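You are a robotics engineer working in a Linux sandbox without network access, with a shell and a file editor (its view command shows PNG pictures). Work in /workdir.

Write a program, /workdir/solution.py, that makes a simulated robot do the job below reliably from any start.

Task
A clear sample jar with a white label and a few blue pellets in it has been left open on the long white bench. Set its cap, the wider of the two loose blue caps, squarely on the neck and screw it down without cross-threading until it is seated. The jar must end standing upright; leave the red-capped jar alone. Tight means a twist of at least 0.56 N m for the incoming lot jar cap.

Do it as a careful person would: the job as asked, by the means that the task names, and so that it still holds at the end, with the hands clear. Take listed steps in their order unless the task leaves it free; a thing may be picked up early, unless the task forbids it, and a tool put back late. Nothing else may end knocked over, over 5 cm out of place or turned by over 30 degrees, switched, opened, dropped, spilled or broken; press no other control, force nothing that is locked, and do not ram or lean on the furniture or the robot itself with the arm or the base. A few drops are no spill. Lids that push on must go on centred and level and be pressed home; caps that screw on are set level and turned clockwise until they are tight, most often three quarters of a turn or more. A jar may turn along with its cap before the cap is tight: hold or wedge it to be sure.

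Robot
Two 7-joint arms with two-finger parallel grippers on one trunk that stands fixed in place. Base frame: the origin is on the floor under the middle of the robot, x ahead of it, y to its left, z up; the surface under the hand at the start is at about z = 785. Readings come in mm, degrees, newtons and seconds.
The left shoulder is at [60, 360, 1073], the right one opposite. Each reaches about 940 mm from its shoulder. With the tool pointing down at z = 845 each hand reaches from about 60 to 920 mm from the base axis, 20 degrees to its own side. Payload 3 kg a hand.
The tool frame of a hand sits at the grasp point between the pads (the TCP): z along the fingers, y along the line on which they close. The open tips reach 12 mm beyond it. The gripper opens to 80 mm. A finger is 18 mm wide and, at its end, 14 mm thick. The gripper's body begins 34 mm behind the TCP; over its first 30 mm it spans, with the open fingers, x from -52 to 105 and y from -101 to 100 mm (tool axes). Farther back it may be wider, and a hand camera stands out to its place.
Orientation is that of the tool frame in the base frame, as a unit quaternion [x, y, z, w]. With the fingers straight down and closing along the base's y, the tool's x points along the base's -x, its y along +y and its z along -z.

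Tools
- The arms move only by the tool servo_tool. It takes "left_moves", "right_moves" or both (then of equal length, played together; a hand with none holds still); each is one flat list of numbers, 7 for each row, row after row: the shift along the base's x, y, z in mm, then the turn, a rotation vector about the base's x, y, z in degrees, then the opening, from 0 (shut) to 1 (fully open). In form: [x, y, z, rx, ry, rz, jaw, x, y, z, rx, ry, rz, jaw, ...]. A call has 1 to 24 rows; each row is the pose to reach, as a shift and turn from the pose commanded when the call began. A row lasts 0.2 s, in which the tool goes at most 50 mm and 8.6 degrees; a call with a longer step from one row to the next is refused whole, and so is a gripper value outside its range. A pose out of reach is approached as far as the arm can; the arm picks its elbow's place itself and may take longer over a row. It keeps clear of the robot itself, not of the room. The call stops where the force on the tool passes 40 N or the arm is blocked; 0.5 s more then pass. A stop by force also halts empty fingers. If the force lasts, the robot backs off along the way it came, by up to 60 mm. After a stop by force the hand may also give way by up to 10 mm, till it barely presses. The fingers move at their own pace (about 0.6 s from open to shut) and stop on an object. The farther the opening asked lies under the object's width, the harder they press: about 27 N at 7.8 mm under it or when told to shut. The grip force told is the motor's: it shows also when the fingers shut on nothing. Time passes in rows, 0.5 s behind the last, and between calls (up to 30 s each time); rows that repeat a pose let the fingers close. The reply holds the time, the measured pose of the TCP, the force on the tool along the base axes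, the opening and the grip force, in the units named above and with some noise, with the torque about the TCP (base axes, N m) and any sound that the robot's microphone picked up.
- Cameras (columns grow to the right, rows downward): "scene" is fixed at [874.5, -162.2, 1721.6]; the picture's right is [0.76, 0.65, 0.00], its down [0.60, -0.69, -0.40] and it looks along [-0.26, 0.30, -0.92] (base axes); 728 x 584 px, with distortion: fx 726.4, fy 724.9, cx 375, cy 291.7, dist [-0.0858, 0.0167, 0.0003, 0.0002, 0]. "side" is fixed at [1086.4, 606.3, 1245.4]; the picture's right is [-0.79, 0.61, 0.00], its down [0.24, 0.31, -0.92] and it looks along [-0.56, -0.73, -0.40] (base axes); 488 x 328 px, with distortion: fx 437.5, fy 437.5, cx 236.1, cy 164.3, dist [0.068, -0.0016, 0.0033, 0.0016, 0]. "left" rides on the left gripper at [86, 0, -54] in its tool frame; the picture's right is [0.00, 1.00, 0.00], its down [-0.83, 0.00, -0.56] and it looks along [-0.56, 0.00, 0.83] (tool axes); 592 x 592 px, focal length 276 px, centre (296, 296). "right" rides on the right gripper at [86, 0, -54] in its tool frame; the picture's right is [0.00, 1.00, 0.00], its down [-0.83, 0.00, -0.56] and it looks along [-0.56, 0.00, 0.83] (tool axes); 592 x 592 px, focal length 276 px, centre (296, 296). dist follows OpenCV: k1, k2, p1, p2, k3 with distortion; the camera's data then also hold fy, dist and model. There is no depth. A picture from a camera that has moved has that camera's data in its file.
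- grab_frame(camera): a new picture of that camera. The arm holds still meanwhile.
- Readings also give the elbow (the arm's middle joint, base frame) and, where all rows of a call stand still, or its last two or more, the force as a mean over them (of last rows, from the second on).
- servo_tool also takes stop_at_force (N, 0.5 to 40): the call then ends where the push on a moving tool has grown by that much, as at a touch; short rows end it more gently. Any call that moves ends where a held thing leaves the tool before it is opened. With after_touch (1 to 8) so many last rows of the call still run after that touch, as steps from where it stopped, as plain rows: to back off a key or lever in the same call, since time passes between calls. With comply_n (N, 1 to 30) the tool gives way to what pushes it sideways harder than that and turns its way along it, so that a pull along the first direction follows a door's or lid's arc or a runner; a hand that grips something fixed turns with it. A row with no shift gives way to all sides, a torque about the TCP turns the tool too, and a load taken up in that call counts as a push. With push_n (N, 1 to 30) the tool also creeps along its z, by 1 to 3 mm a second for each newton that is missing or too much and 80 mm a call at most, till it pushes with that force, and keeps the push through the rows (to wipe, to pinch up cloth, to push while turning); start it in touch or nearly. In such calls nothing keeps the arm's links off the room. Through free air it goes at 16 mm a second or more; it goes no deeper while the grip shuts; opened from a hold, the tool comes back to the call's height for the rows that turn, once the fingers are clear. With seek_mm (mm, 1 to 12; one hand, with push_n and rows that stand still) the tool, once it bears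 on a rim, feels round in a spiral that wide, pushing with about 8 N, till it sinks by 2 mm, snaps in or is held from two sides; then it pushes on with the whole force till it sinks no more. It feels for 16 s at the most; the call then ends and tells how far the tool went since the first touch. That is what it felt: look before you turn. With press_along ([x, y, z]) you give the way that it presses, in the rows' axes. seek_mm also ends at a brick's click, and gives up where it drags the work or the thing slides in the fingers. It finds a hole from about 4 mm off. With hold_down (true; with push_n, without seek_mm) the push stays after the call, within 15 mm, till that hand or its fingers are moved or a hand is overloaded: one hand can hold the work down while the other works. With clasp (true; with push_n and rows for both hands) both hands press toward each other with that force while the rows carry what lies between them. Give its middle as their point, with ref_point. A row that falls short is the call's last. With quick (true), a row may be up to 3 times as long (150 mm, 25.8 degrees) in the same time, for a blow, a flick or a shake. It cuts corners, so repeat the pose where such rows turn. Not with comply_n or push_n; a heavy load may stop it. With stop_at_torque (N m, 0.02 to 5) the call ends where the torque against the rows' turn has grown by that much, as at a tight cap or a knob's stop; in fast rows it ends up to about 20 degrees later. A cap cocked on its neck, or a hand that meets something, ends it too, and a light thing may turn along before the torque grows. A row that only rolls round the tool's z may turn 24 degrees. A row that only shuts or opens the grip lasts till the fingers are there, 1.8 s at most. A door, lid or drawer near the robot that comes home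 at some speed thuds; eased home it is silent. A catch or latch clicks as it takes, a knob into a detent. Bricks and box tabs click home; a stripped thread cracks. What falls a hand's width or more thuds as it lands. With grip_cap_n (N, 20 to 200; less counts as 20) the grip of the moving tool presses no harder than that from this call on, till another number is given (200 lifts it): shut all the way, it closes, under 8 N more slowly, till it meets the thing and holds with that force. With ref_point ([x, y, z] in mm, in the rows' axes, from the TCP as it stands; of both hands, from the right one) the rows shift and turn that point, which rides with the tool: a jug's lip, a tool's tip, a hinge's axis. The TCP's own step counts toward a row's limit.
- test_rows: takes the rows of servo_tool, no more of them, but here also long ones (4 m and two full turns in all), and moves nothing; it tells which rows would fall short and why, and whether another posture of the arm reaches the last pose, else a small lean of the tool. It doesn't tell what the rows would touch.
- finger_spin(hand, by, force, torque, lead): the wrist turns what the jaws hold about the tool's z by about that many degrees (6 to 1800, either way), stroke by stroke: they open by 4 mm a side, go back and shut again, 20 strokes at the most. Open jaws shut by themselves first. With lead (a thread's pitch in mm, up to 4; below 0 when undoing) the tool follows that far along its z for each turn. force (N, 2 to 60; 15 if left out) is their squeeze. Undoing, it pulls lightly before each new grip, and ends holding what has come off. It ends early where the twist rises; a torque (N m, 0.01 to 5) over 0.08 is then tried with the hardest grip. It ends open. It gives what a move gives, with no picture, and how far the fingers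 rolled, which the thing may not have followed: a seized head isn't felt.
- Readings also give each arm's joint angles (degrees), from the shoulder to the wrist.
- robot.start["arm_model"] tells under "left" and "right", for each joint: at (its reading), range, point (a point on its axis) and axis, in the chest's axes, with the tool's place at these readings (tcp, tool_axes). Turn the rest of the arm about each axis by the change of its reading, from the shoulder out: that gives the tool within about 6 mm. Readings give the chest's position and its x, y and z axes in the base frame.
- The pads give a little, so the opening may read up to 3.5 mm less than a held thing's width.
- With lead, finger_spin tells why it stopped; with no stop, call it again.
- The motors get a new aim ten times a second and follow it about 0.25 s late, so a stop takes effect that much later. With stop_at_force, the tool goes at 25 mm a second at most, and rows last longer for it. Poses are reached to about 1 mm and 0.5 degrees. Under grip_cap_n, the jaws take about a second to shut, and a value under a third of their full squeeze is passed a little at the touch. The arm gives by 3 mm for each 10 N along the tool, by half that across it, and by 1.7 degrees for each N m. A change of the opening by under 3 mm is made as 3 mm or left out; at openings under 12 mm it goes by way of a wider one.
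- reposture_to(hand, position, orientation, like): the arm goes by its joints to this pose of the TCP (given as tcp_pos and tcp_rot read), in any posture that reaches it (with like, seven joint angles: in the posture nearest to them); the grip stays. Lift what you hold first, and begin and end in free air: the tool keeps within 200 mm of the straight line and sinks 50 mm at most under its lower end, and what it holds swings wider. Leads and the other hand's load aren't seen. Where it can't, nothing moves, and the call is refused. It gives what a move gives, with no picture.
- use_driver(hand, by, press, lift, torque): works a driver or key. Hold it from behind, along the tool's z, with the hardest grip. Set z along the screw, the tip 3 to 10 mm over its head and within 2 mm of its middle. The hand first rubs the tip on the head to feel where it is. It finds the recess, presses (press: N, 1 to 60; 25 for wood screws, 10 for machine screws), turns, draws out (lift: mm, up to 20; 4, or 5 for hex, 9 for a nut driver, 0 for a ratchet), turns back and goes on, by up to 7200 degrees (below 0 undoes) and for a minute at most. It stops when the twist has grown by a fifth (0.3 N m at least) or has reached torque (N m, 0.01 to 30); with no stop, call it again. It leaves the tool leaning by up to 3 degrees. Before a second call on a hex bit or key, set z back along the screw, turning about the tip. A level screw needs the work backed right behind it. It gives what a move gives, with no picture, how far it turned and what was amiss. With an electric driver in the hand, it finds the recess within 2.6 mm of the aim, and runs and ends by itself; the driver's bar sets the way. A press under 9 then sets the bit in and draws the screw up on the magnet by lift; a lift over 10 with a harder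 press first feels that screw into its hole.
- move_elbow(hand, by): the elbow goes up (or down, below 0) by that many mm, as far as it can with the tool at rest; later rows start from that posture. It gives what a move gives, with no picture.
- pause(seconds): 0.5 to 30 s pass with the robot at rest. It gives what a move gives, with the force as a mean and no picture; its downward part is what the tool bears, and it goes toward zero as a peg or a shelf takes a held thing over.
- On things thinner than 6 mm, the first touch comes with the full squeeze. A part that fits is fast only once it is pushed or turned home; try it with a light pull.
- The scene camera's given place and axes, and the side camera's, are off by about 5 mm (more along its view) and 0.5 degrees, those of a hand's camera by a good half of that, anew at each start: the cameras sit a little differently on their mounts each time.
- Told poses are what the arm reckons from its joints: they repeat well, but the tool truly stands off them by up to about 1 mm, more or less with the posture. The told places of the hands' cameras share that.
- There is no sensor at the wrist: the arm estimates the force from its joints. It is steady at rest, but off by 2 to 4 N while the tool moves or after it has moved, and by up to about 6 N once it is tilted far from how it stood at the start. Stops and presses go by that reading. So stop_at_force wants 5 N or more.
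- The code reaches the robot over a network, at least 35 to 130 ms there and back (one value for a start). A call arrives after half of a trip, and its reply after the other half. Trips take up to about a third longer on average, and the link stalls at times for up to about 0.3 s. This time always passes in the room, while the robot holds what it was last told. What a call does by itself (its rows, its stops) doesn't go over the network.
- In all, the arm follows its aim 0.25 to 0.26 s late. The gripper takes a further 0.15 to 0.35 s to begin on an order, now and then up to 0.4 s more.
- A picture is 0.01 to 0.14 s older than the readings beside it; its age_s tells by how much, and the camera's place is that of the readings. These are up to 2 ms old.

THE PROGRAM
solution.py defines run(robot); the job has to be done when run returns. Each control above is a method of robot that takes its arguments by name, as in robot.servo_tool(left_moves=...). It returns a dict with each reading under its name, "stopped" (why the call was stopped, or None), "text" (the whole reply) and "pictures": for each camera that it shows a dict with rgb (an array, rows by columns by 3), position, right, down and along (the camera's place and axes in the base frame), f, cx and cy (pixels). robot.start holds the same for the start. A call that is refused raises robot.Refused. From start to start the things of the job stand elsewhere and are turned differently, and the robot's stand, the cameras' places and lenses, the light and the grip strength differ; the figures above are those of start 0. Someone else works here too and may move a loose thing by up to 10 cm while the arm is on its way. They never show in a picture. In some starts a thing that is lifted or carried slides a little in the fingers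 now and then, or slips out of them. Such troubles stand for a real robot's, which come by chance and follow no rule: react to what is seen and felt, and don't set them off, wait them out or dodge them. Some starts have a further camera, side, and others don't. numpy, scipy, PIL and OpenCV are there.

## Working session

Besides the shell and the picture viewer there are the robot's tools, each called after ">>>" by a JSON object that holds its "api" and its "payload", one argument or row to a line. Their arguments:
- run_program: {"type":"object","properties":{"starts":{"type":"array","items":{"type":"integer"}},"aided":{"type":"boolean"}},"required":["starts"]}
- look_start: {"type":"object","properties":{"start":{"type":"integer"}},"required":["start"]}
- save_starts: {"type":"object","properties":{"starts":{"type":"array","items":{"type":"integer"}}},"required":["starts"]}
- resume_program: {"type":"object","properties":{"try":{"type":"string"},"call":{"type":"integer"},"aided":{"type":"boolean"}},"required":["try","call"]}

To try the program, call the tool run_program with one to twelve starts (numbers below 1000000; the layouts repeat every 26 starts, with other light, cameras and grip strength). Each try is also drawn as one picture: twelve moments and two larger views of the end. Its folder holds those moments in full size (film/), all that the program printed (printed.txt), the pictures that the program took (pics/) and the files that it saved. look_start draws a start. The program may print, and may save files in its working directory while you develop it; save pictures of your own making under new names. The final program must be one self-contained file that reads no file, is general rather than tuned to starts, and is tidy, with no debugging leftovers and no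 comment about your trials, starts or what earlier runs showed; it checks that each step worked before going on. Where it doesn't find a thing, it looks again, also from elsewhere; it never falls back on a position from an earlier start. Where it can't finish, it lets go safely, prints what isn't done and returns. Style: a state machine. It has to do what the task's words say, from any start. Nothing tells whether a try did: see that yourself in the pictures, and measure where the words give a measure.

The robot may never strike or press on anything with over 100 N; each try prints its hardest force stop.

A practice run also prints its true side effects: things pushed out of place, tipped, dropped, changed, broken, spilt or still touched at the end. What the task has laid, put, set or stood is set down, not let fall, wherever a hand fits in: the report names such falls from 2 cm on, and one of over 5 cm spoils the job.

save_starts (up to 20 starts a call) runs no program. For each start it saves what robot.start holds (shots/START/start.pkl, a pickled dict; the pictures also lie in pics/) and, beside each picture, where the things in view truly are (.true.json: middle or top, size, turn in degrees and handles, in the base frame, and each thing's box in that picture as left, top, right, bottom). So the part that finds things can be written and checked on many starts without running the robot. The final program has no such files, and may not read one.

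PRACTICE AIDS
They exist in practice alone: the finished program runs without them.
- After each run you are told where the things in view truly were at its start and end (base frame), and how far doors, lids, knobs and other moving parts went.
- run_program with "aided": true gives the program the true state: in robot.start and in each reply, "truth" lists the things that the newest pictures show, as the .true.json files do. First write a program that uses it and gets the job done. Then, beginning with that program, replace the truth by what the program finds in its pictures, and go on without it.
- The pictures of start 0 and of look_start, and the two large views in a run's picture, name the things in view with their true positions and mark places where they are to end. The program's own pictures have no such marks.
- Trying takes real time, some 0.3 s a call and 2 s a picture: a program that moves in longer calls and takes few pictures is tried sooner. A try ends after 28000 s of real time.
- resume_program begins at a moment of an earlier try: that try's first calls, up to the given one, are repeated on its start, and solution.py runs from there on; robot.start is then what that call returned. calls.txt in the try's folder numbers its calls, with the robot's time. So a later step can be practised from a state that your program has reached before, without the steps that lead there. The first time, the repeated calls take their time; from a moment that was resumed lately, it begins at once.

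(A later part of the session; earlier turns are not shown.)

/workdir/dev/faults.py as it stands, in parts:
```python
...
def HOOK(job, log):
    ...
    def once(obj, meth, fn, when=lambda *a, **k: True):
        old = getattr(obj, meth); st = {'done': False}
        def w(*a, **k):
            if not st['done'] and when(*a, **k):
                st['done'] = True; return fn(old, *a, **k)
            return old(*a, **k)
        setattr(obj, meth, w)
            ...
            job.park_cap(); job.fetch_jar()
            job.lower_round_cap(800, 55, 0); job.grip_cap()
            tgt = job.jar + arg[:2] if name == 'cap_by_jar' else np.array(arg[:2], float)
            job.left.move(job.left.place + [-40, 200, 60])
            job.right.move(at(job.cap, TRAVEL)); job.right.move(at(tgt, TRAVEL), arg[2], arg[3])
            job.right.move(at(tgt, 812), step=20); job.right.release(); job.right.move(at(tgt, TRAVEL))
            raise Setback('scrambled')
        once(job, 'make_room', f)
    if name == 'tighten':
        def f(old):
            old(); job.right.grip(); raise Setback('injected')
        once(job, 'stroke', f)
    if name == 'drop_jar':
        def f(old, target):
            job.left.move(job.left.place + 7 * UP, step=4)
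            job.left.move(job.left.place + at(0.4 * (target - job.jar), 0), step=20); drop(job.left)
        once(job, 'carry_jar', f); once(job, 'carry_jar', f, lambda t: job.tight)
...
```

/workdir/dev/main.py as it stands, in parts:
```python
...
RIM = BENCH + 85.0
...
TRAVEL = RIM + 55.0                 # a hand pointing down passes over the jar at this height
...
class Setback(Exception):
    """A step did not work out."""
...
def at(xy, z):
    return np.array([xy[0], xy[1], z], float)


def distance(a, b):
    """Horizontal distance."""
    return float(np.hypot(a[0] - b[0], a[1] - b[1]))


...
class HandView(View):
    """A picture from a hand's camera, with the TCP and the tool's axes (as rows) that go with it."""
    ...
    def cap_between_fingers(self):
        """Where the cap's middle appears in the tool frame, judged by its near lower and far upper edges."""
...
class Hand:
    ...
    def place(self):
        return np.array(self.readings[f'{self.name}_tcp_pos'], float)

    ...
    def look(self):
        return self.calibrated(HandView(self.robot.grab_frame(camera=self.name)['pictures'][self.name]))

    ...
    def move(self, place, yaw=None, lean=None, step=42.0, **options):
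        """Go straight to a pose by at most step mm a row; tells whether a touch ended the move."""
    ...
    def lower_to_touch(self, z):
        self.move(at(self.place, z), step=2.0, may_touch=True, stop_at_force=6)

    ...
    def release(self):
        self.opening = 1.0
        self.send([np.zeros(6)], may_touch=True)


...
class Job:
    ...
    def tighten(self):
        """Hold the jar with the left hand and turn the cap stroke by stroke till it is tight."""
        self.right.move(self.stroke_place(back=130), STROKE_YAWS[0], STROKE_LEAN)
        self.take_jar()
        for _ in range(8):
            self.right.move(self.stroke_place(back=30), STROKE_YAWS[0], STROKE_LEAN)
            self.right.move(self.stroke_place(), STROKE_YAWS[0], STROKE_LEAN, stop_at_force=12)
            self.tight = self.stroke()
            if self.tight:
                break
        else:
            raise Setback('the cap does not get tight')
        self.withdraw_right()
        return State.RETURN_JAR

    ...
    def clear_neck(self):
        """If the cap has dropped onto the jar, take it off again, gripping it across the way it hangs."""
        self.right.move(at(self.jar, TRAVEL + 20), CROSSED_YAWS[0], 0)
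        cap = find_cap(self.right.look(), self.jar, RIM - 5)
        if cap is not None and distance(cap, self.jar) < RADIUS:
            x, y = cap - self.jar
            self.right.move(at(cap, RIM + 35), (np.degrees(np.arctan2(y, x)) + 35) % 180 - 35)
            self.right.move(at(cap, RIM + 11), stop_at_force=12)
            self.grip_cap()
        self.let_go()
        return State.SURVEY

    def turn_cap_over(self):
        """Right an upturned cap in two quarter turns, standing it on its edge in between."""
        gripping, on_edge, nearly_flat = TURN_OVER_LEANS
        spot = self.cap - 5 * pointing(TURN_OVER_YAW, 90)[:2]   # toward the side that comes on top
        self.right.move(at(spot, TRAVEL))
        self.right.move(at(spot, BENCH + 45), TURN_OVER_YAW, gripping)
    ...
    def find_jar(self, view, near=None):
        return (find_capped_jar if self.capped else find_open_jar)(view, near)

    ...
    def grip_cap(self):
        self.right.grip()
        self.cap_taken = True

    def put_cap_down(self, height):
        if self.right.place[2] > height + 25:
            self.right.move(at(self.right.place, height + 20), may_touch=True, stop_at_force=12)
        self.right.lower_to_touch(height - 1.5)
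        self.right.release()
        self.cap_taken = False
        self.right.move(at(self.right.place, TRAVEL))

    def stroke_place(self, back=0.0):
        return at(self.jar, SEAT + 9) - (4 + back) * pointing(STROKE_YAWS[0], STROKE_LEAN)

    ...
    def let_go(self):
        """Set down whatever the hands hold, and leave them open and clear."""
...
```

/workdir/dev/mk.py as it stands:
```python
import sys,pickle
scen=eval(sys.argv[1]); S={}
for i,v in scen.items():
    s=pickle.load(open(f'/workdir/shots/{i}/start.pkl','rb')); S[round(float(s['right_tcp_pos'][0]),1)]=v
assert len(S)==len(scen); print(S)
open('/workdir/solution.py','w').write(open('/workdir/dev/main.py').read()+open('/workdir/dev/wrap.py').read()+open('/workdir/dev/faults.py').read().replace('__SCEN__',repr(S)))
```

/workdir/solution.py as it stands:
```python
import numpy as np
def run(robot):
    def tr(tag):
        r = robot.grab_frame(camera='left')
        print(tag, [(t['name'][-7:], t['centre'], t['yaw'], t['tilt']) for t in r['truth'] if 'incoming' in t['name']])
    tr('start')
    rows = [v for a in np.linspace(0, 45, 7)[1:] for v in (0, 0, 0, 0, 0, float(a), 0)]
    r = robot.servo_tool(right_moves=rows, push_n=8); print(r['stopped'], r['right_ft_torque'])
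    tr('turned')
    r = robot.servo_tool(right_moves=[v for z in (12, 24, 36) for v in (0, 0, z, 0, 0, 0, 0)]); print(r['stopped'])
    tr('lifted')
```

```bash
cd /workdir && for d in runs/031_start18 runs/031_start12 runs/02[5-9]*; do if grep -q clear_neck $d/log.txt 2>/dev/null; then echo "## $d $(head -1 $d/log.txt)"; awk '/^== clear_neck/{p=1} /^== survey/{p=0} p' $d/log.txt | cut -c1-150 | head -7; fi; done
```

```text
## runs/031_start18 SCENARIO drop_cap [2, 2]
== clear_neck
    t79.7 r n8 [720.7   1.1 944.2] F [-2.2  0.  -0.4] gap 79.6 0.1 [] 
  pic17 right JAR [721   0 827] y-114 t0 CAP [726   5 873] y-87 t23
   > find_cap [727.1   5. ]
    t81.1 r n3 [727.4   4.9 905.5] F [-2.9 -0.8 -0.9] gap 79.6 0.1 [] 
    t82.7 r n1 [726.8   4.8 880.6] F [-2.2  1.7 -0.3] gap 79.6 0.1 ['stop_at_force'] 
    t84.6 r n2 [726.7   4.7 880.5] F [-2.   0.9 -1.6] gap 54.7 39.2 [] 
## runs/031_start12 SCENARIO drop_cap [-2, 1]
== clear_neck
    t82.9 r n8 [719.9  -0.8 945.8] F [ 0.2  0.5 -0.9] gap 79.7 0.1 [] 
  pic17 right JAR [719   1 827] y-46 t0 CAP [717   2 872] y-92 t13
   > find_cap [717.9   2. ]
    t86.6 r n10 [717.7   2.7 904.2] F [-0.8 -0.5  0.3] gap 79.7 0.0 [] 
    t88.3 r n1 [717.7   2.3 881. ] F [-0.9  0.   1.2] gap 79.7 0.0 ['stop_at_force'] 
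    t90.2 r n2 [717.8   1.7 880.9] F [-0.2 -0.5  1.7] gap 55.3 33.8 [] 
## runs/025_start1 SCENARIO cap_at [915, -130, 200, -38]
== clear_neck
    t66.3 r n8 [719.8   0.2 945.4] F [ 0.3 -0.7  0.4] gap 80.0 0.1 [] 
  pic14 right JAR [719   1 827] y-56 t0 CAP [ 931 -128  792] y51 t0
   > find_cap None
    t67.3 r n1 [719.3   0.3 945.3] F [ 0.4 -0.4  0.4] gap 80.0 0.1 [] 
    t69.5 r n8 [ 620.2 -300.3  995.6] F [ 1.  -0.1  1.4] gap 80.0 0.0 [] 
## runs/025_start2 SCENARIO drop_cap [0, -18]
== clear_neck
    t78.2 r n8 [721.    0.3 944.7] F [-1.7  1.7  0.7] gap 79.8 0.1 [] 
  pic17 right JAR [720   1 827] y-176 t0 CAP [ 728 -113  792] y97 t180
   > find_cap None
    t79.4 r n1 [720.4   0.9 944.7] F [-1.8  2.1  1.2] gap 79.8 0.1 [] 
    t82.3 r n8 [ 620.7 -298.7  994.6] F [-1.8  1.3  0.8] gap 79.8 0.0 [] 
## runs/025_start3 SCENARIO drop_cap [0, -36]
== clear_neck
    t78.6 r n8 [719.2  -0.1 944.3] F [-0.6 -1.4  1. ] gap 79.7 0.1 [] 
  pic17 right JAR [720   1 827] y-50 t0 CAP [ 710 -166  792] y76 t180
   > find_cap None
    t79.7 r n1 [719.2  -0.3 944.3] F [-0.8 -1.2  0.9] gap 79.7 0.1 [] 
    t81.9 r n8 [ 620.3 -299.   995.7] F [-0.3  0.3  0.1] gap 79.7 0.0 [] 
== clear_neck
## runs/025_start6 SCENARIO drop_cap [0, 0]
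== clear_neck
    t80.2 r n8 [719.9  -1.4 944.9] F [ 2.6 -2.5 -0.2] gap 80.1 0.0 [] 
  pic17 right JAR [720  -1 827] y117 t0 CAP [ 720 -194  792] y-101 t0
   > find_cap None
    t81.4 r n1 [719.8  -1.  945. ] F [ 2.8 -0.5  0.6] gap 80.1 0.1 [] 
    t83.6 r n8 [ 620.2 -300.4  995.2] F [ 2.2  0.2 -0.4] gap 80.1 0.0 [] 
## runs/028_start1 SCENARIO cap_at [915, -130, 200, -38]
== clear_neck
    t68.1 r n8 [720.6   0.4 946.1] F [-0.2 -0.9  1.3] gap 80.0 0.0 [] 
  pic14 right JAR [720   0 827] y-56 t0 CAP [ 931 -121  792] y60 t0
   > find_cap None
    t69.1 r n1 [720.6  -0.2 945.8] F [ 0.1 -0.7  1.2] gap 80.0 0.1 [] 
    t71.3 r n8 [ 620.  -300.7  994. ] F [0.7 0.1 1.3] gap 80.0 0.0 [] 
## runs/028_start11 SCENARIO drop_cap [0, -10]
== clear_neck
    t63.6 r n8 [722.5   8.4 944.2] F [-0.4 -1.5  1. ] gap 79.7 0.1 [] 
  pic14 right JAR [723   8 827] y35 t0 CAP [ 737 -109  792] y115 t180
   > find_cap None
    t64.7 r n1 [721.9   7.9 944.1] F [-0.6 -1.9  0.8] gap 79.7 0.0 [] 
    t66.9 r n8 [ 620.  -300.1  995.5] F [-0.2  0.4  0.7] gap 79.7 0.2 [] 
## runs/028_start12 SCENARIO drop_cap [0, -26]
== clear_neck
    t82.7 r n8 [719.7   0.  945.6] F [-0.4 -0.6 -0.3] gap 79.7 0.1 [] 
  pic17 right JAR [719   1 827] y-46 t0 CAP [ 724 -174  792] y-56 t0
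   > find_cap None
    t83.9 r n1 [719.4   0.5 945.2] F [ 0.1 -1.5 -0.2] gap 79.7 0.1 [] 
    t86.2 r n8 [ 619.7 -300.4  994.7] F [ 0.5  1.1 -1.2] gap 79.7 0.0 [] 
## runs/028_start13 SCENARIO drop_cap [0, -58]
== clear_neck
    t84.2 r n8 [719.1   0.6 944.4] F [ 0.6 -0.5 -0.9] gap 79.8 0.1 [] 
  pic17 right JAR [720   0 827] y123 t0 CAP [718 -57 792] y-83 t0
   > find_cap None
    t85.4 r n1 [719.1   0.4 944.5] F [ 0.4 -0.7 -1.1] gap 79.8 0.0 [] 
    t87.7 r n8 [ 620.5 -299.7  995.8] F [0.4 1.4 0.6] gap 79.8 0.1 [] 
## runs/028_start3 SCENARIO drop_cap [0, -36]
== clear_neck
    t79.9 r n8 [720.2   1.1 944.6] F [-0.4 -2.   0.2] gap 79.7 0.0 [] 
  pic17 right JAR [720   0 827] y-49 t0 CAP [703 -84 792] y101 t180
   > find_cap None
    t81.0 r n1 [720.2   0.7 944.5] F [-0.3 -1.9 -0.1] gap 79.7 0.1 [] 
    t84.0 r n8 [ 620.3 -298.8  994.2] F [-0.1 -1.1  1. ] gap 79.7 0.0 [] 
== clear_neck
## runs/028_start4 SCENARIO drop_cap [3, -4]
== clear_neck
    t85.6 r n8 [721.   -0.8 944.8] F [-0.5 -0.2  0.4] gap 79.6 0.1 [] 
  pic17 right JAR [720   0 827] y55 t0 CAP [726  -5 873] y-92 t25
   > find_cap [726.2  -3.4]
    t87.0 r n2 [725.9  -2.3 899.5] F [ 0.2 -0.5  1.5] gap 79.6 0.0 [] 
    t88.5 r n1 [725.8  -3.2 878.3] F [ 1.4 -0.4  1.7] gap 79.6 0.0 ['stop_at_force'] 
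    t90.4 r n2 [726.3  -3.1 879.6] F [ 1.2 -1.3  2.2] gap 55.1 36.6 [] 
## runs/029_start16 SCENARIO drop_cap [-3, -6]
== clear_neck
    t82.8 r n8 [720.2  -0.6 945.2] F [-1.6  0.1  0.1] gap 79.7 0.0 [] 
  pic17 right JAR [720   0 827] y79 t0 CAP -
   > find_cap None
    t83.9 r n1 [719.8   0.1 944.8] F [-1.9  0.4  0.2] gap 79.7 0.0 [] 
    t86.1 r n8 [ 620.3 -299.9  995.3] F [ 0.2  1.1 -1.6] gap 79.7 0.0 [] 
== clear_neck
## runs/029_start17 SCENARIO drop_cap [0, -14]
== clear_neck
    t82.5 r n8 [720.3   0.1 944.4] F [ 1.   0.3 -1.3] gap 80.0 0.0 [] 
  pic17 right JAR [721   0 827] y-171 t0 CAP [ 722 -104  792] y85 t180
   > find_cap None
    t83.7 r n1 [720.2  -0.5 945.2] F [ 1.5  0.3 -0.3] gap 80.0 0.0 [] 
    t85.8 r n8 [ 619.9 -299.8  995.6] F [ 0.6 -1.4  0.4] gap 80.0 0.0 [] 
== clear_neck
## runs/029_start18 SCENARIO drop_cap [2, 2]
== clear_neck
    t81.0 r n8 [719.9  -0.5 944.9] F [-1.6 -0.7  0.4] gap 79.7 0.0 [] 
  pic17 right JAR [720   1 827] y-111 t0 CAP [720   1 869] y-94 t0
   > find_cap None
    t82.0 r n1 [720.1   0.5 944.4] F [-3.   0.2 -1.4] gap 79.7 0.0 [] 
    t84.2 r n8 [ 619.9 -301.4  995.4] F [-0.8 -0.9 -1.7] gap 79.7 0.0 [] 
## runs/029_start2 SCENARIO drop_cap [0, -18]
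== clear_neck
    t78.8 r n8 [719.7  -0.4 945.3] F [-1.8  0.5  0.3] gap 79.6 0.0 [] 
  pic17 right JAR [720   0 827] y-176 t0 CAP [ 731 -111  792] y104 t180
   > find_cap None
    t79.9 r n1 [719.5  -0.3 945.3] F [-1.6  1.3  0.6] gap 79.6 0.1 [] 
    t82.8 r n8 [ 620.8 -299.   995. ] F [-1.1  2.1 -0.2] gap 79.6 0.0 [] 
## runs/029_start3 SCENARIO drop_cap [0, -36]
== clear_neck
    t79.9 r n8 [719.7  -0.4 944.6] F [-0.4 -2.   0. ] gap 79.7 0.0 [] 
  pic17 right JAR [720   0 827] y-48 t0 CAP [ 713 -164  792] y88 t180
   > find_cap None
    t80.9 r n1 [719.7  -0.3 944.9] F [-0.4 -1.9 -0.2] gap 79.7 0.0 [] 
    t83.1 r n8 [ 619.2 -299.9  994.9] F [-0.6 -0.2  0.5] gap 79.7 0.2 [] 
## runs/029_start4 SCENARIO drop_cap [3, -4]
== clear_neck
    t84.6 r n8 [719.7   1.  944.2] F [ 1.5 -0.2  0.3] gap 79.8 0.0 [] 
  pic17 right JAR [720   1 827] y55 t0 CAP [791 -80 792] y163 t180
   > find_cap None
    t85.8 r n1 [719.9   0.5 944.4] F [ 1.  -0.1  0. ] gap 79.8 0.0 [] 
    t88.1 r n8 [ 620.6 -300.3  995.5] F [1.1 0.3 0.8] gap 79.8 0.0 [] 
```

```bash
cd /workdir && cat > dev/t20.py <<'EOF'
import sys,glob,pickle,numpy as np
sys.path.insert(0,'dev'); import main as M
np.set_printoptions(precision=1,suppress=True)
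for d in sorted(glob.glob('runs/030_*'))+sorted(glob.glob('runs/021_*')):
    fs=sorted(glob.glob(d+'/v*_pick_cap_right.pkl'))
    p=pickle.load(open(fs[-1],'rb'))
    v=M.HandView(p['pic']); v.origin=v.origin+p['mount']@v.tool
    print(d, v.cap_between_fingers(), 'top', round(v.tcp[2]-v.cap_between_fingers()[2],1), p['mount'])
EOF
python dev/t20.py
```

```text
runs/030_start200 [-2.3  0.   1.4] top 799.7 [ 3.   3.2 -4.6]
runs/030_start201 [-1.2  0.   0.7] top 799.7 [-2.4 -1.   2. ]
runs/030_start202 [-2.4 -0.2  1.2] top 799.7 [-1.   1.6 -3.6]
runs/030_start203 [-2.6 -0.1  0.4] top 800.0 [-2.4 -0.4  4.6]
runs/030_start204 [-1.9  0.1  1.6] top 799.4 [-1.6  0.6 -1.2]
runs/030_start205 [-2.3 -0.5  1.1] top 799.4 [ 2.2  2.  -3.6]
runs/030_start206 [-0.7 -0.2  1.1] top 799.6 [-0.2  0.6  5.2]
runs/030_start207 [-1.5 -0.2  2. ] top 798.9 [-2.2  3.2  2.2]
runs/030_start208 [-2.1  0.   1.9] top 799.0 [-0.2 -0.2  0.4]
runs/030_start209 [-1.5 -0.2  1.2] top 799.8 [ 1.4 -0.  -4. ]
runs/030_start210 [-2.1 -0.4  0.1] top 799.9 [0.4 1.8 1.2]
runs/030_start211 [-0.5 -0.5  0.4] top 800.1 [1.2 0.2 1.2]
runs/021_start40 [-1.8 -0.1  1. ] top 799.8 [ 0.8  2.6 -1.4]
runs/021_start41 [-1.6 -0.1  1.6] top 799.8 [-3.8 -4.4  3. ]
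runs/021_start42 [-2.   0.1  1.1] top 799.7 [-1.6 -1.   0.2]
runs/021_start43 [-2.7 -0.4  1.7] top 799.0 [ 3.   0.8 -1.8]
runs/021_start44 [-1.4 -0.2  0.6] top 800.1 [-5.   1.2  4.4]
runs/021_start45 [-3.   0.1  1.3] top 799.7 [-0.   0.8  2.4]
runs/021_start46 [-1.3  0.1  1.1] top 799.8 [ 4.2  4.  -1.2]
runs/021_start47 [-3.1 -0.1  2.1] top 798.8 [-0.4  2.2  4.2]
runs/021_start48 [-1.2 -0.2 -0.7] top 801.1 [ 0.6  3.8 -5.4]
runs/021_start49 [-1.7 -0.1  1.9] top 799.0 [ 1.   1.6 -0.8]
runs/021_start50 [-2.9 -0.2  2.3] top 798.0 [-3.4  1.   6.2]
runs/021_start51 [-1.6 -0.2  1.8] top 799.7 [-1.8  0.4 -0.8]
```

```bash
cd /workdir && python - <<'EOF'
s=open('dev/main.py').read()
old='''        """If the cap has dropped onto the jar, take it off again, gripping it across the way it hangs."""
'''
new='''        """Lift off a cap that has dropped onto the jar; if the jar comes along, the cap is on its thread."""
'''
assert old in s; s=s.replace(old,new)
old='''            x, y = cap - self.jar
            self.right.move(at(cap, RIM + 35), (np.degrees(np.arctan2(y, x)) + 35) % 180 - 35)
            self.right.move(at(cap, RIM + 11), stop_at_force=12)
            self.grip_cap()
        self.let_go()
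'''
new='''            x, y = cap - self.jar
            hanging_yaw = (np.degrees(np.arctan2(y, x)) + 35) % 180 - 35
            self.right.move(at(cap, RIM + 35), hanging_yaw)
            self.right.move(at(cap, RIM + 11), stop_at_force=12)
            self.grip_cap()
            self.right.move(at(cap, TRAVEL), step=10)
            standing = self.find_jar(self.left.look(), self.jar)
            if standing is None or distance(standing, self.jar) > 15:
                self.put_cap_down(RIM + 5)
                self.capped = True
        self.let_go()
'''
assert old in s; s=s.replace(old,new)
old='''        for _ in range(8):
            self.right.move(self.stroke_place(back=30)'''
new='''        for _ in range(10):
            self.right.move(self.stroke_place(back=30)'''
assert old in s; s=s.replace(old,new)
open('dev/main.py','w').write(s)
EOF
python dev/mk.py "{18:('drop_cap',2,2), 7:('drop_cap',0,1), 12:('drop_cap',-2,1), 9:('drop_cap',0,0), 10:('drop_cap',0,0), 14:('drop_cap',1,0)}"
```

```text
{517.0: ('drop_cap', 2, 2), 607.0: ('drop_cap', 0, 1), 566.7: ('drop_cap', -2, 1), 625.7: ('drop_cap', 0, 0), 552.9: ('drop_cap', 0, 0), 484.7: ('drop_cap', 1, 0)}
```

>>> {"api": "run_program", "payload": {
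  "starts": [7,9,10,14,12,18],
  "aided": true
}}

```text
start 7: the program ran to its end; ended at 234 s after 189 calls; force stops 0; side effects: none; picture: runs/034_start7/film.png
truly, at the start (base frame, mm): incoming lot jar middle [804.0, 25.0, 827.0], turned 60.0 degrees; incoming lot jar cap middle [780.0, -150.0, 792.0], turned -90.0 degrees; retain jar cap middle [895.0, -485.0, 856.0], turned -90.0 degrees; retain jar middle [895.0, -485.0, 822.0], turned -90.0 degrees; gloss meter button middle [980.0, -170.0, 859.0], slid to -0.0 (shut 0.0, open 4.0); hardness tester power switch middle [1080.0, 259.0, 974.0], turned to -0.0 degrees (shut 0.0, open 24.0)
truly, at the end (base frame, mm): incoming lot jar middle [803.0, 27.0, 827.0], turned 60.0 degrees; incoming lot jar cap middle [803.0, 27.0, 866.0], turned 8.0 degrees; test block middle [1025.0, 150.0, 791.0], turned 60.0 degrees; test block middle [1025.0, 90.0, 791.0], turned 78.0 degrees; test bar middle [950.0, 456.0, 831.0], turned -90.0 degrees; test block middle [1025.0, 30.0, 791.0], turned 96.0 degrees; retain jar cap middle [895.0, -485.0, 856.0], turned -90.0 degrees; test bar middle [950.0, 490.0, 831.0], turned -90.0 degrees; plain bar rack middle [950.0, 490.0, 800.0], turned -90.0 degrees; retain jar middle [895.0, -485.0, 822.0], turned -90.0 degrees; gauge top drawer middle [807.0, -80.0, 666.0], slid to 0.0 (shut 0.0, open 410.0); test plaque middle [1110.0, 130.0, 787.0], turned -75.0 degrees; test bar middle [950.0, 524.0, 831.0], turned -90.0 degrees; hardness tester middle [1133.0, 305.0, 935.0], turned -90.0 degrees; test plaque middle [1110.0, 50.0, 787.0], turned -75.0 degrees; gloss meter button middle [980.0, -170.0, 859.0], slid to -0.0 (shut 0.0, open 4.0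)
truly, parts that move: gloss meter button slides from 0 (shut) to 4 (open) mm: -0 at the start, -0 to -0 on the way, -0 at the end; hardness tester power switch turns from 0 (shut) to 24 (open) degrees: -0 at the start, -0 to -0 on the way, -0 at the end; hardness tester knob slides from 0 (shut) to 28 (open) mm: -0 at the start, -0 to -0 on the way, -0 at the end; gauge top drawer slides from 0 (shut) to 410 (open) mm: 0 at the start, 0 to 0 on the way, 0 at the end; colour meter power switch turns from 0 (shut) to 24 (open) degrees: -0 at the start, -0 to -0 on the way, -0 at the end; colour meter start button slides from 0 (shut) to 4 (open) mm: -0 at the start, -0 to -0 on the way, -0 at the end; colour meter calibrate button slides from 0 (shut) to 4 (open) mm: -0 at the start, -0 to -0 on the way, -0 at the end
SCENARIO drop_cap [0, 1]
SET_CAP: injected drop
Done: the cap is tight and the jar stands upright in its place.

start 9: the program ran to its end; ended at 226 s after 192 calls; force stops 0; side effects: none; picture: runs/034_start9/film.png
truly, at the start (base frame, mm): incoming lot jar middle [841.0, 126.0, 827.0], turned 89.0 degrees; incoming lot jar cap middle [780.0, -100.0, 792.0], turned -90.0 degrees; retain jar cap middle [895.0, -435.0, 856.0], turned -90.0 degrees; gloss meter button middle [980.0, -120.0, 859.0], slid to -0.0 (shut 0.0, open 4.0); retain jar middle [895.0, -435.0, 822.0], turned -90.0 degrees; gloss meter middle [980.0, -120.0, 820.0], turned -90.0 degrees; colour meter power switch middle [1005.0, -233.0, 829.0], turned to -0.0 degrees (shut 0.0, open 24.0)
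truly, at the end (base frame, mm): incoming lot jar middle [841.0, 129.0, 827.0], turned 85.0 degrees; incoming lot jar cap middle [841.0, 129.0, 866.0], turned -4.0 degrees; test bar middle [950.0, 506.0, 831.0], turned -90.0 degrees; test block middle [1025.0, 200.0, 791.0], turned 60.0 degrees; test bar middle [950.0, 540.0, 831.0], turned -90.0 degrees; test block middle [1025.0, 140.0, 791.0], turned 78.0 degrees; plain bar rack middle [950.0, 540.0, 800.0], turned -90.0 degrees; retain jar cap middle [895.0, -435.0, 856.0], turned -90.0 degrees; test bar middle [950.0, 574.0, 831.0], turned -90.0 degrees; test block middle [1025.0, 80.0, 791.0], turned 96.0 degrees; hardness tester middle [1133.0, 355.0, 935.0], turned -90.0 degrees; retain jar middle [895.0, -435.0, 822.0], turned -90.0 degrees; test plaque middle [1110.0, 180.0, 787.0], turned -75.0 degrees; test plaque middle [1110.0, 100.0, 787.0], turned -75.0 degrees; gauge top drawer middle [807.0, -30.0, 666.0], slid to 0.0 (shut 0.0, open 410.0); moulded cap middle [930.0, -500.0, 794.0], turned -90.0 degrees
truly, parts that move: gloss meter button slides from 0 (shut) to 4 (open) mm: -0 at the start, -0 to -0 on the way, -0 at the end; colour meter power switch turns from 0 (shut) to 24 (open) degrees: -0 at the start, -0 to -0 on the way, -0 at the end; hardness tester knob slides from 0 (shut) to 28 (open) mm: -0 at the start, -0 to -0 on the way, -0 at the end; gauge top drawer slides from 0 (shut) to 410 (open) mm: 0 at the start, 0 to 0 on the way, 0 at the end; colour meter start button slides from 0 (shut) to 4 (open) mm: -0 at the start, -0 to -0 on the way, -0 at the end; colour meter calibrate button slides from 0 (shut) to 4 (open) mm: -0 at the start, -0 to -0 on the way, -0 at the end
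SCENARIO drop_cap [0, 0]
SET_CAP: injected drop
Done: the cap is tight and the jar stands upright in its place.

start 10: the program ran to its end; ended at 223 s after 189 calls; force stops 0; side effects: none; picture: runs/034_start10/film.png
truly, at the start (base frame, mm): incoming lot jar middle [851.0, 21.0, 827.0], turned -94.0 degrees; incoming lot jar cap middle [780.0, -150.0, 792.0], turned -90.0 degrees
truly, at the end (base frame, mm): incoming lot jar middle [852.0, 23.0, 827.0], turned -92.0 degrees; incoming lot jar cap middle [852.0, 23.0, 866.0], turned 4.0 degrees; test block middle [1025.0, 150.0, 791.0], turned 60.0 degrees; test block middle [1025.0, 90.0, 791.0], turned 78.0 degrees; hardness tester power switch middle [1080.0, 259.0, 974.0], turned to -0.0 degrees (shut 0.0, open 24.0); test block middle [1025.0, 30.0, 791.0], turned 96.0 degrees; test bar middle [950.0, 456.0, 831.0], turned -90.0 degrees; hardness tester knob middle [1100.0, 320.0, 966.0], slid to -0.0 (shut 0.0, open 28.0); test plaque middle [1110.0, 130.0, 787.0], turned -75.0 degrees; test bar middle [950.0, 490.0, 831.0], turned -90.0 degrees; hardness tester middle [1133.0, 305.0, 935.0], turned -90.0 degrees; retain jar cap middle [895.0, -485.0, 856.0], turned -90.0 degrees; plain bar rack middle [950.0, 490.0, 800.0], turned -90.0 degrees; test plaque middle [1110.0, 50.0, 787.0], turned -75.0 degrees; gauge top drawer middle [807.0, -80.0, 666.0], slid to 0.0 (shut 0.0, open 410.0); retain jar middle [895.0, -485.0, 822.0], turned -90.0 degrees
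truly, parts that move: hardness tester power switch turns from 0 (shut) to 24 (open) degrees: -0 at the start, -0 to -0 on the way, -0 at the end; hardness tester knob slides from 0 (shut) to 28 (open) mm: -0 at the start, -0 to -0 on the way, -0 at the end; gauge top drawer slides from 0 (shut) to 410 (open) mm: 0 at the start, 0 to 0 on the way, 0 at the end; gloss meter button slides from 0 (shut) to 4 (open) mm: -0 at the start, -0 to -0 on the way, -0 at the end; colour meter power switch turns from 0 (shut) to 24 (open) degrees: -0 at the start, -0 to -0 on the way, -0 at the end; colour meter start button slides from 0 (shut) to 4 (open) mm: -0 at the start, -0 to -0 on the way, -0 at the end; colour meter calibrate button slides from 0 (shut) to 4 (open) mm: -0 at the start, -0 to -0 on the way, -0 at the end
SCENARIO drop_cap [0, 0]
SET_CAP: injected drop
Done: the cap is tight and the jar stands upright in its place.

start 14: the program ran to its end; ended at 246 s after 192 calls; force stops 0; side effects: none; picture: runs/034_start14/film.png
truly, at the start (base frame, mm): incoming lot jar middle [839.0, 161.0, 827.0], turned -108.0 degrees
truly, at the end (base frame, mm): incoming lot jar middle [837.0, 166.0, 827.0], turned -113.0 degrees; incoming lot jar cap middle [837.0, 166.0, 866.0], turned 2.0 degrees; test bar middle [950.0, 506.0, 831.0], turned -90.0 degrees; test bar middle [950.0, 540.0, 831.0], turned -90.0 degrees; hardness tester power switch middle [1080.0, 309.0, 974.0], turned to -0.0 degrees (shut 0.0, open 24.0); plain bar rack middle [950.0, 540.0, 800.0], turned -90.0 degrees; test block middle [1025.0, 200.0, 791.0], turned 60.0 degrees; hardness tester knob middle [1100.0, 370.0, 966.0], slid to -0.0 (shut 0.0,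 open 28.0); test block middle [1025.0, 140.0, 791.0], turned 78.0 degrees; retain jar cap middle [895.0, -435.0, 856.0], turned -90.0 degrees; hardness tester middle [1133.0, 355.0, 935.0], turned -90.0 degrees; retain jar middle [895.0, -435.0, 822.0], turned -90.0 degrees; test block middle [1025.0, 80.0, 791.0], turned 96.0 degrees; test plaque middle [1110.0, 180.0, 787.0], turned -75.0 degrees; notched bar middle [950.0, 679.0, 831.0], turned -90.0 degrees; test plaque middle [1110.0, 100.0, 787.0], turned -75.0 degrees
truly, parts that move: hardness tester power switch turns from 0 (shut) to 24 (open) degrees: -0 at the start, -0 to -0 on the way, -0 at the end; hardness tester knob slides from 0 (shut) to 28 (open) mm: -0 at the start, -0 to -0 on the way, -0 at the end; thickness gauge power switch turns from 0 (shut) to 24 (open) degrees: -0 at the start, -0 to -0 on the way, -0 at the end; specimen drawer slides from 0 (shut) to 410 (open) mm: 0 at the start, 0 to 0 on the way, 0 at the end; gauge plunger slides from 0 (shut) to 40 (open) mm: 39.9 at the start, 39.9 to 39.9 on the way, 39.9 at the end; gloss meter button slides from 0 (shut) to 4 (open) mm: -0 at the start, -0 to -0 on the way, -0 at the end; gauge top drawer slides from 0 (shut) to 410 (open) mm: 0 at the start, 0 to 0 on the way, 0 at the end; colour meter power switch turns from 0 (shut) to 24 (open) degrees: -0 at the start, -0 to -0 on the way, -0 at the end
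SCENARIO drop_cap [1, 0]
SET_CAP: injected drop
Done: the cap is tight and the jar stands upright in its place.

start 12: the program ran to its end; ended at 229 s after 180 calls; force stops 0; side effects: none; picture: runs/034_start12/film.png
truly, at the start (base frame, mm): incoming lot jar middle [876.0, 61.0, 827.0], turned -30.0 degrees; incoming lot jar cap middle [780.0, -150.0, 792.0], turned -90.0 degrees
truly, at the end (base frame, mm): incoming lot jar middle [877.0, 60.0, 827.0], turned -45.0 degrees; incoming lot jar cap middle [877.0, 60.0, 866.0], turned 2.0 degrees; test block middle [1025.0, 150.0, 791.0], turned 60.0 degrees; hardness tester power switch middle [1080.0, 259.0, 974.0], turned to -0.0 degrees (shut 0.0, open 24.0); test block middle [1025.0, 90.0, 791.0], turned 78.0 degrees; test bar middle [950.0, 456.0, 831.0], turned -90.0 degrees; test block middle [1025.0, 30.0, 791.0], turned 96.0 degrees; hardness tester knob middle [1100.0, 320.0, 966.0], slid to -0.0 (shut 0.0, open 28.0); test bar middle [950.0, 490.0, 831.0], turned -90.0 degrees; plain bar rack middle [950.0, 490.0, 800.0], turned -90.0 degrees; retain jar cap middle [895.0, -485.0, 856.0], turned -90.0 degrees; test plaque middle [1110.0, 130.0, 787.0], turned -75.0 degrees; test bar middle [950.0, 524.0, 831.0], turned -90.0 degrees; hardness tester middle [1133.0, 305.0, 935.0], turned -90.0 degrees; retain jar middle [895.0, -485.0, 822.0], turned -90.0 degrees; test plaque middle [1110.0, 50.0, 787.0], turned -75.0 degrees
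truly, parts that move: hardness tester power switch turns from 0 (shut) to 24 (open) degrees: -0 at the start, -0 to -0 on the way, -0 at the end; hardness tester knob slides from 0 (shut) to 28 (open) mm: -0 at the start, -0 to -0 on the way, -0 at the end; gauge top drawer slides from 0 (shut) to 410 (open) mm: 0 at the start, 0 to 0 on the way, 0 at the end; gloss meter button slides from 0 (shut) to 4 (open) mm: -0 at the start, -0 to -0 on the way, -0 at the end; colour meter power switch turns from 0 (shut) to 24 (open) degrees: -0 at the start, -0 to -0 on the way, -0 at the end; gauge third drawer slides from 0 (shut) to 410 (open) mm: 0 at the start, 0 to 0 on the way, 0 at the end; colour meter start button slides from 0 (shut) to 4 (open) mm: -0 at the start, -0 to -0 on the way, -0 at the end; colour meter calibrate button slides from 0 (shut) to 4 (open) mm: -0 at the start, -0 to -0 on the way, -0 at the end
SCENARIO drop_cap [-2, 1]
SET_CAP: injected drop
Done: the cap is tight and the jar stands upright in its place.

start 18: the program ran to its end; ended at 210 s after 171 calls; force stops 0; side effects: none; picture: runs/034_start18/film.png
truly, at the start (base frame, mm): incoming lot jar middle [841.0, 102.0, 827.0], turned -112.0 degrees; incoming lot jar cap middle [780.0, -50.0, 792.0], turned -90.0 degrees
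truly, at the end (base frame, mm): incoming lot jar middle [842.0, 102.0, 827.0], turned -119.0 degrees; incoming lot jar cap middle [842.0, 102.0, 866.0], turned -5.0 degrees; test block middle [1025.0, 250.0, 791.0], turned 60.0 degrees; test block middle [1025.0, 190.0, 791.0], turned 78.0 degrees; test block middle [1025.0, 130.0, 791.0], turned 96.0 degrees; retain jar cap middle [895.0, -385.0, 856.0], turned -90.0 degrees; test bar middle [950.0, 556.0, 831.0], turned -90.0 degrees; retain jar middle [895.0, -385.0, 822.0], turned -90.0 degrees; hardness tester knob middle [1100.0, 420.0, 966.0], slid to -0.0 (shut 0.0, open 28.0); test plaque middle [1110.0, 230.0, 787.0], turned -75.0 degrees; gauge top drawer middle [807.0, 20.0, 666.0], slid to 0.0 (shut 0.0, open 410.0); test plaque middle [1110.0, 150.0, 787.0], turned -75.0 degrees; test bar middle [950.0, 590.0, 831.0], turned -90.0 degrees; hardness tester middle [1133.0, 405.0, 935.0], turned -90.0 degrees; sample cup middle [1070.0, 40.0, 821.0], turned -90.0 degrees; plain bar rack middle [950.0, 590.0, 800.0], turned -90.0 degrees
truly, parts that move: hardness tester power switch turns from 0 (shut) to 24 (open) degrees: -0 at the start, -0 to -0 on the way, -0 at the end; hardness tester knob slides from 0 (shut) to 28 (open) mm: -0 at the start, -0 to -0 on the way, -0 at the end; gauge top drawer slides from 0 (shut) to 410 (open) mm: 0 at the start, 0 to 0 on the way, 0 at the end; gloss meter button slides from 0 (shut) to 4 (open) mm: -0 at the start, -0 to -0 on the way, -0 at the end; colour meter power switch turns from 0 (shut) to 24 (open) degrees: -0 at the start, -0 to -0 on the way, -0 at the end; colour meter start button slides from 0 (shut) to 4 (open) mm: -0 at the start, -0 to -0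 on the way, -0 at the end; colour meter calibrate button slides from 0 (shut) to 4 (open) mm: -0 at the start, -0 to -0 on the way, -0 at the end; gauge third drawer slides from 0 (shut) to 410 (open) mm: 0 at the start, 0 to 0 on the way, 0 at the end
SCENARIO drop_cap [2, 2]
SET_CAP: injected drop
Done: the cap is tight and the jar stands upright in its place.
```

```bash
cd /workdir && python dev/sum.py 034; for s in 7 9 10 14 12 18; do echo "## $s"; awk '/^== clear_neck/{p=1} /^== survey/{p=0} p' runs/034_start$s/log.txt | grep "pic\|>" | cut -c1-130; grep "^==" runs/034_start$s/log.txt | tr -d '=\n'; echo; done
```

```text
034_start7     grip 0 sets 0 rel None lvl 856.6 | 7 7 3 9 2 -3 1 0 | 11 7 13 13 3 9 11 14 | 8 0 2 1 0 3 3 -1 | -2 -3 -2 1 -4 -4 -7 -2 | 9 0 4 3 2 6 2 11 | 26 37 58 80 91 101 [ 90 110 105]
034_start9     grip 0 sets 0 rel None lvl 855.2 | 2 11 7 12 0 3 -2 3 | -6 -2 6 6 5 3 -2 8 | 5 -6 -3 4 -3 -10 -6 -3 | -2 2 1 -3 -9 -1 -5 -8 | 4 5 -5 7 7 -7 2 -12 | 23 44 63 74 84 87 84 104 100 [ 80 114 106]
034_start10    grip 0 sets 0 rel None lvl 856.2 | 8 16 20 8 17 17 6 9 | 0 -4 7 12 5 7 0 7 | 0 1 -2 3 -5 -2 -7 -8 | 4 6 3 5 10 9 5 12 | -2 -6 1 6 11 -3 5 3 | 24 37 55 81 99 99 [107  83 109]
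034_start12    grip 33.8 sets 1 rel 269 lvl 858.4 | 4 4 -1 -2 29 55 78 73 92 | 98 92 [ 74 109  93]
034_start14    grip 0 sets 0 rel None lvl 854.4 | -1 8 6 6 3 5 8 -1 | -1 8 3 4 10 9 -2 10 | -9 0 -2 -6 -8 -9 -3 -4 | 0 5 10 -3 -2 1 0 3 | -4 -2 -5 2 15 15 10 14 | 22 42 61 79 78 92 84 85 79 [73 90 74]
034_start18    grip 38.8 sets 1 rel 264 lvl 859.2 | 1 2 14 27 58 68 81 94 103 [104 103 104]
## 7
  pic17 right JAR [720   0 827] y60 t0 CAP [720   0 869] y-88 t0
   > find_cap [718.2  -3.1]
  pic18 left JAR [720   0 872] y60 t0 CAP [720   0 914] y-88 t0
   > find_open_jar [726.1 -49.1]
 survey make_room park_cap fetch_jar centre_jar pick_cap recover clear_neck survey fetch_jar tighten return_jar inspect
## 9
  pic17 right JAR [721  -1 827] y89 t0 CAP [721  -1 869] y-90 t0
   > find_cap [718.6  -3.3]
  pic18 left JAR [721  -1 872] y89 t1 CAP [721   0 913] y-90 t1
   > find_open_jar [729.2 -46.7]
 survey make_room park_cap fetch_jar centre_jar pick_cap recover clear_neck survey fetch_jar tighten return_jar inspect
## 10
  pic17 right JAR [720   0 827] y-93 t0 CAP [720   0 869] y-91 t0
   > find_cap [717.2  -3.6]
  pic18 left JAR [720   0 873] y-93 t1 CAP [720   0 915] y-91 t1
   > find_open_jar None
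 survey make_room park_cap fetch_jar centre_jar pick_cap recover clear_neck survey fetch_jar tighten return_jar inspect
## 14
  pic17 right JAR [720   0 827] y-110 t0 CAP [720   0 869] y-90 t0
   > find_cap [716.9  -2.8]
  pic18 left JAR [720   0 873] y-110 t0 CAP [720   0 915] y-90 t0
   > find_open_jar None
 survey make_room park_cap fetch_jar centre_jar pick_cap recover clear_neck survey fetch_jar tighten return_jar inspect
## 12
  pic17 right JAR [719   1 827] y-46 t0 CAP [715   6 872] y-92 t21
   > find_cap [715.6   7. ]
  pic18 left JAR [719   1 827] y-46 t0 CAP [717   5 918] y-93 t23
   > find_open_jar [719.3   6.3]
 survey make_room park_cap fetch_jar centre_jar pick_cap recover clear_neck survey make_room park_cap fetch_jar centre_jar pick_cap set_cap run_down tighten return_jar inspect
## 18
  pic17 right JAR [720   0 827] y-112 t0 CAP [723   3 873] y-89 t20
   > find_cap [718.9  -2.3]
  pic18 left JAR [719   0 827] y-112 t0 CAP [721   2 919] y-88 t20
   > find_open_jar [720.4   1.5]
 survey make_room park_cap fetch_jar centre_jar pick_cap recover clear_neck survey make_room park_cap fetch_jar centre_jar pick_cap set_cap run_down tighten return_jar inspect
```

```bash
cd /workdir && python - <<'EOF'
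s=open('dev/main.py').read()
old='''                self.put_cap_down(RIM + 5)
                self.capped = True
'''
new='''                self.put_cap_down(RIM + 5)
'''
assert old in s; s=s.replace(old,new)
old='''    def put_cap_down(self, height):
        if self.right.place[2] > height + 25:
            self.right.move(at(self.right.place, height + 20), may_touch=True, stop_at_force=12)
        self.right.lower_to_touch(height - 1.5)
        self.right.release()
        self.cap_taken = False
'''
new='''    def put_cap_down(self, height):
        """Lower the held cap till it bears, and let go; if it bears as high as the rim, it is on the jar."""
        if self.right.place[2] > height + 25:
            self.right.move(at(self.right.place, height + 20), may_touch=True, stop_at_force=12)
        self.right.lower_to_touch(height - 1.5)
        self.capped, self.cap_taken = self.right.place[2] > RIM, False
        self.right.release()
'''
assert old in s; s=s.replace(old,new)
open('dev/main.py','w').write(s)
f=open('dev/faults.py').read()
f=f.replace("    if name == 'tighten':","""    if name == 'engaged':
        def f(old):
            old(); job.capped, job.cap_taken = False, True; raise Setback('injected')
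        once(job, 'set_cap', f)
    if name == 'tighten':""")
open('dev/faults.py','w').write(f)
EOF
python dev/mk.py "{7:('drop_cap',0,1), 9:('engaged',), 3:('engaged',)}"
```

```text
{607.0: ('drop_cap', 0, 1), 625.7: ('engaged',), 580.7: ('engaged',)}
```

>>> {"api": "run_program", "payload": {
  "starts": [7,9,3],
  "aided": true
}}

```text
start 7: the program ran to its end; ended at 235 s after 189 calls; force stops 0; side effects: none; picture: runs/035_start7/film.png
truly, at the start (base frame, mm): incoming lot jar middle [804.0, 25.0, 827.0], turned 60.0 degrees; incoming lot jar cap middle [780.0, -150.0, 792.0], turned -90.0 degrees; retain jar cap middle [895.0, -485.0, 856.0], turned -90.0 degrees; retain jar middle [895.0, -485.0, 822.0], turned -90.0 degrees; gloss meter button middle [980.0, -170.0, 859.0], slid to -0.0 (shut 0.0, open 4.0); hardness tester power switch middle [1080.0, 259.0, 974.0], turned to -0.0 degrees (shut 0.0, open 24.0)
truly, at the end (base frame, mm): incoming lot jar middle [803.0, 26.0, 827.0], turned 59.0 degrees; incoming lot jar cap middle [803.0, 26.0, 866.0], turned 4.0 degrees; test block middle [1025.0, 150.0, 791.0], turned 60.0 degrees; test block middle [1025.0, 90.0, 791.0], turned 78.0 degrees; test bar middle [950.0, 456.0, 831.0], turned -90.0 degrees; test block middle [1025.0, 30.0, 791.0], turned 96.0 degrees; retain jar cap middle [895.0, -485.0, 856.0], turned -90.0 degrees; test bar middle [950.0, 490.0, 831.0], turned -90.0 degrees; plain bar rack middle [950.0, 490.0, 800.0], turned -90.0 degrees; retain jar middle [895.0, -485.0, 822.0], turned -90.0 degrees; gauge top drawer middle [807.0, -80.0, 666.0], slid to 0.0 (shut 0.0, open 410.0); test plaque middle [1110.0, 130.0, 787.0], turned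 -75.0 degrees; hardness tester middle [1133.0, 305.0, 935.0], turned -90.0 degrees; test plaque middle [1110.0, 50.0, 787.0], turned -75.0 degrees; gloss meter button middle [980.0, -170.0, 859.0], slid to -0.0 (shut 0.0, open 4.0); sample cup middle [1070.0, -60.0, 821.0], turned -90.0 degrees
truly, parts that move: gloss meter button slides from 0 (shut) to 4 (open) mm: -0 at the start, -0 to -0 on the way, -0 at the end; hardness tester power switch turns from 0 (shut) to 24 (open) degrees: -0 at the start, -0 to -0 on the way, -0 at the end; hardness tester knob slides from 0 (shut) to 28 (open) mm: -0 at the start, -0 to -0 on the way, -0 at the end; gauge top drawer slides from 0 (shut) to 410 (open) mm: 0 at the start, 0 to 0 on the way, 0 at the end; colour meter power switch turns from 0 (shut) to 24 (open) degrees: -0 at the start, -0 to -0 on the way, -0 at the end; colour meter start button slides from 0 (shut) to 4 (open) mm: -0 at the start, -0 to -0 on the way, -0 at the end; colour meter calibrate button slides from 0 (shut) to 4 (open) mm: -0 at the start, -0 to -0 on the way, -0 at the end
SCENARIO drop_cap [0, 1]
SET_CAP: injected drop
Done: the cap is tight and the jar stands upright in its place.

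start 9: the program ran to its end; ended at 231 s after 199 calls; force stops 0; side effects: none; picture: runs/035_start9/film.png
truly, at the start (base frame, mm): incoming lot jar middle [841.0, 126.0, 827.0], turned 89.0 degrees; incoming lot jar cap middle [780.0, -100.0, 792.0], turned -90.0 degrees; retain jar cap middle [895.0, -435.0, 856.0], turned -90.0 degrees; gloss meter button middle [980.0, -120.0, 859.0], slid to -0.0 (shut 0.0, open 4.0); retain jar middle [895.0, -435.0, 822.0], turned -90.0 degrees; gloss meter middle [980.0, -120.0, 820.0], turned -90.0 degrees; colour meter power switch middle [1005.0, -233.0, 829.0], turned to -0.0 degrees (shut 0.0, open 24.0)
truly, at the end (base frame, mm): incoming lot jar middle [841.0, 128.0, 827.0], turned 89.0 degrees; incoming lot jar cap middle [841.0, 128.0, 866.0], turned -1.0 degrees; test bar middle [950.0, 506.0, 831.0], turned -90.0 degrees; test block middle [1025.0, 200.0, 791.0], turned 60.0 degrees; test bar middle [950.0, 540.0, 831.0], turned -90.0 degrees; test block middle [1025.0, 140.0, 791.0], turned 78.0 degrees; plain bar rack middle [950.0, 540.0, 800.0], turned -90.0 degrees; test bar middle [950.0, 574.0, 831.0], turned -90.0 degrees; retain jar cap middle [895.0, -435.0, 856.0], turned -90.0 degrees; test block middle [1025.0, 80.0, 791.0], turned 96.0 degrees; hardness tester middle [1133.0, 355.0, 935.0], turned -90.0 degrees; retain jar middle [895.0, -435.0, 822.0], turned -90.0 degrees; test plaque middle [1110.0, 180.0, 787.0], turned -75.0 degrees; test plaque middle [1110.0, 100.0, 787.0], turned -75.0 degrees; gauge top drawer middle [807.0, -30.0, 666.0], slid to 0.0 (shut 0.0, open 410.0); moulded cap middle [930.0, -500.0, 794.0], turned -90.0 degrees
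truly, parts that move: gloss meter button slides from 0 (shut) to 4 (open) mm: -0 at the start, -0 to -0 on the way, -0 at the end; colour meter power switch turns from 0 (shut) to 24 (open) degrees: -0 at the start, -0 to -0 on the way, -0 at the end; hardness tester knob slides from 0 (shut) to 28 (open) mm: -0 at the start, -0 to -0 on the way, -0 at the end; gauge top drawer slides from 0 (shut) to 410 (open) mm: 0 at the start, 0 to 0 on the way, 0 at the end; colour meter start button slides from 0 (shut) to 4 (open) mm: -0 at the start, -0 to -0 on the way, -0 at the end; colour meter calibrate button slides from 0 (shut) to 4 (open) mm: -0 at the start, -0 to -0 on the way, -0 at the end
SCENARIO engaged []
SET_CAP: injected
Done: the cap is tight and the jar stands upright in its place.

start 3: the program ran to its end; ended at 220 s after 189 calls; force stops 0; side effects: none; picture: runs/035_start3/film.png
truly, at the start (base frame, mm): incoming lot jar middle [747.0, 135.0, 827.0], turned -47.0 degrees; incoming lot jar cap middle [730.0, -100.0, 792.0], turned -90.0 degrees; retain jar cap middle [845.0, -435.0, 856.0], turned -90.0 degrees
truly, at the end (base frame, mm): incoming lot jar middle [747.0, 136.0, 827.0], turned -51.0 degrees; incoming lot jar cap middle [747.0, 136.0, 866.0], turned 2.0 degrees; retain jar cap middle [845.0, -435.0, 856.0], turned -90.0 degrees; test bar middle [900.0, 506.0, 831.0], turned -90.0 degrees; retain jar middle [845.0, -435.0, 822.0], turned -90.0 degrees; test bar middle [900.0, 540.0, 831.0], turned -90.0 degrees; test block middle [975.0, 200.0, 791.0], turned 60.0 degrees; plain bar rack middle [900.0, 540.0, 800.0], turned -90.0 degrees; test block middle [975.0, 140.0, 791.0], turned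 78.0 degrees; test block middle [975.0, 80.0, 791.0], turned 96.0 degrees; colour meter power switch middle [955.0, -233.0, 829.0], turned to -0.0 degrees (shut 0.0, open 24.0); colour meter start button middle [956.0, -376.0, 830.0], slid to -0.0 (shut 0.0, open 4.0); gloss meter button middle [930.0, -120.0, 859.0], slid to -0.0 (shut 0.0, open 4.0); moulded cap middle [880.0, -500.0, 794.0], turned -90.0 degrees; hardness tester middle [1083.0, 355.0, 935.0], turned -90.0 degrees; gloss meter middle [930.0, -120.0, 820.0], turned -90.0 degrees
truly, parts that move: hardness tester knob slides from 0 (shut) to 28 (open) mm: -0 at the start, -0 to -0 on the way, -0 at the end; thickness gauge power switch turns from 0 (shut) to 24 (open) degrees: -0 at the start, -0 to -0 on the way, -0 at the end; gauge top drawer slides from 0 (shut) to 410 (open) mm: 0 at the start, 0 to 0 on the way, 0 at the end; specimen drawer slides from 0 (shut) to 410 (open) mm: 0 at the start, 0 to 0 on the way, 0 at the end; gloss meter button slides from 0 (shut) to 4 (open) mm: -0 at the start, -0 to -0 on the way, -0 at the end; colour meter power switch turns from 0 (shut) to 24 (open) degrees: -0 at the start, -0 to -0 on the way, -0 at the end; colour meter start button slides from 0 (shut) to 4 (open) mm: -0 at the start, -0 to -0 on the way, -0 at the end; colour meter calibrate button slides from 0 (shut) to 4 (open) mm: -0 at the start, -0 to -0 on the way, -0 at the end
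SCENARIO engaged []
SET_CAP: injected
Done: the cap is tight and the jar stands upright in its place.
```

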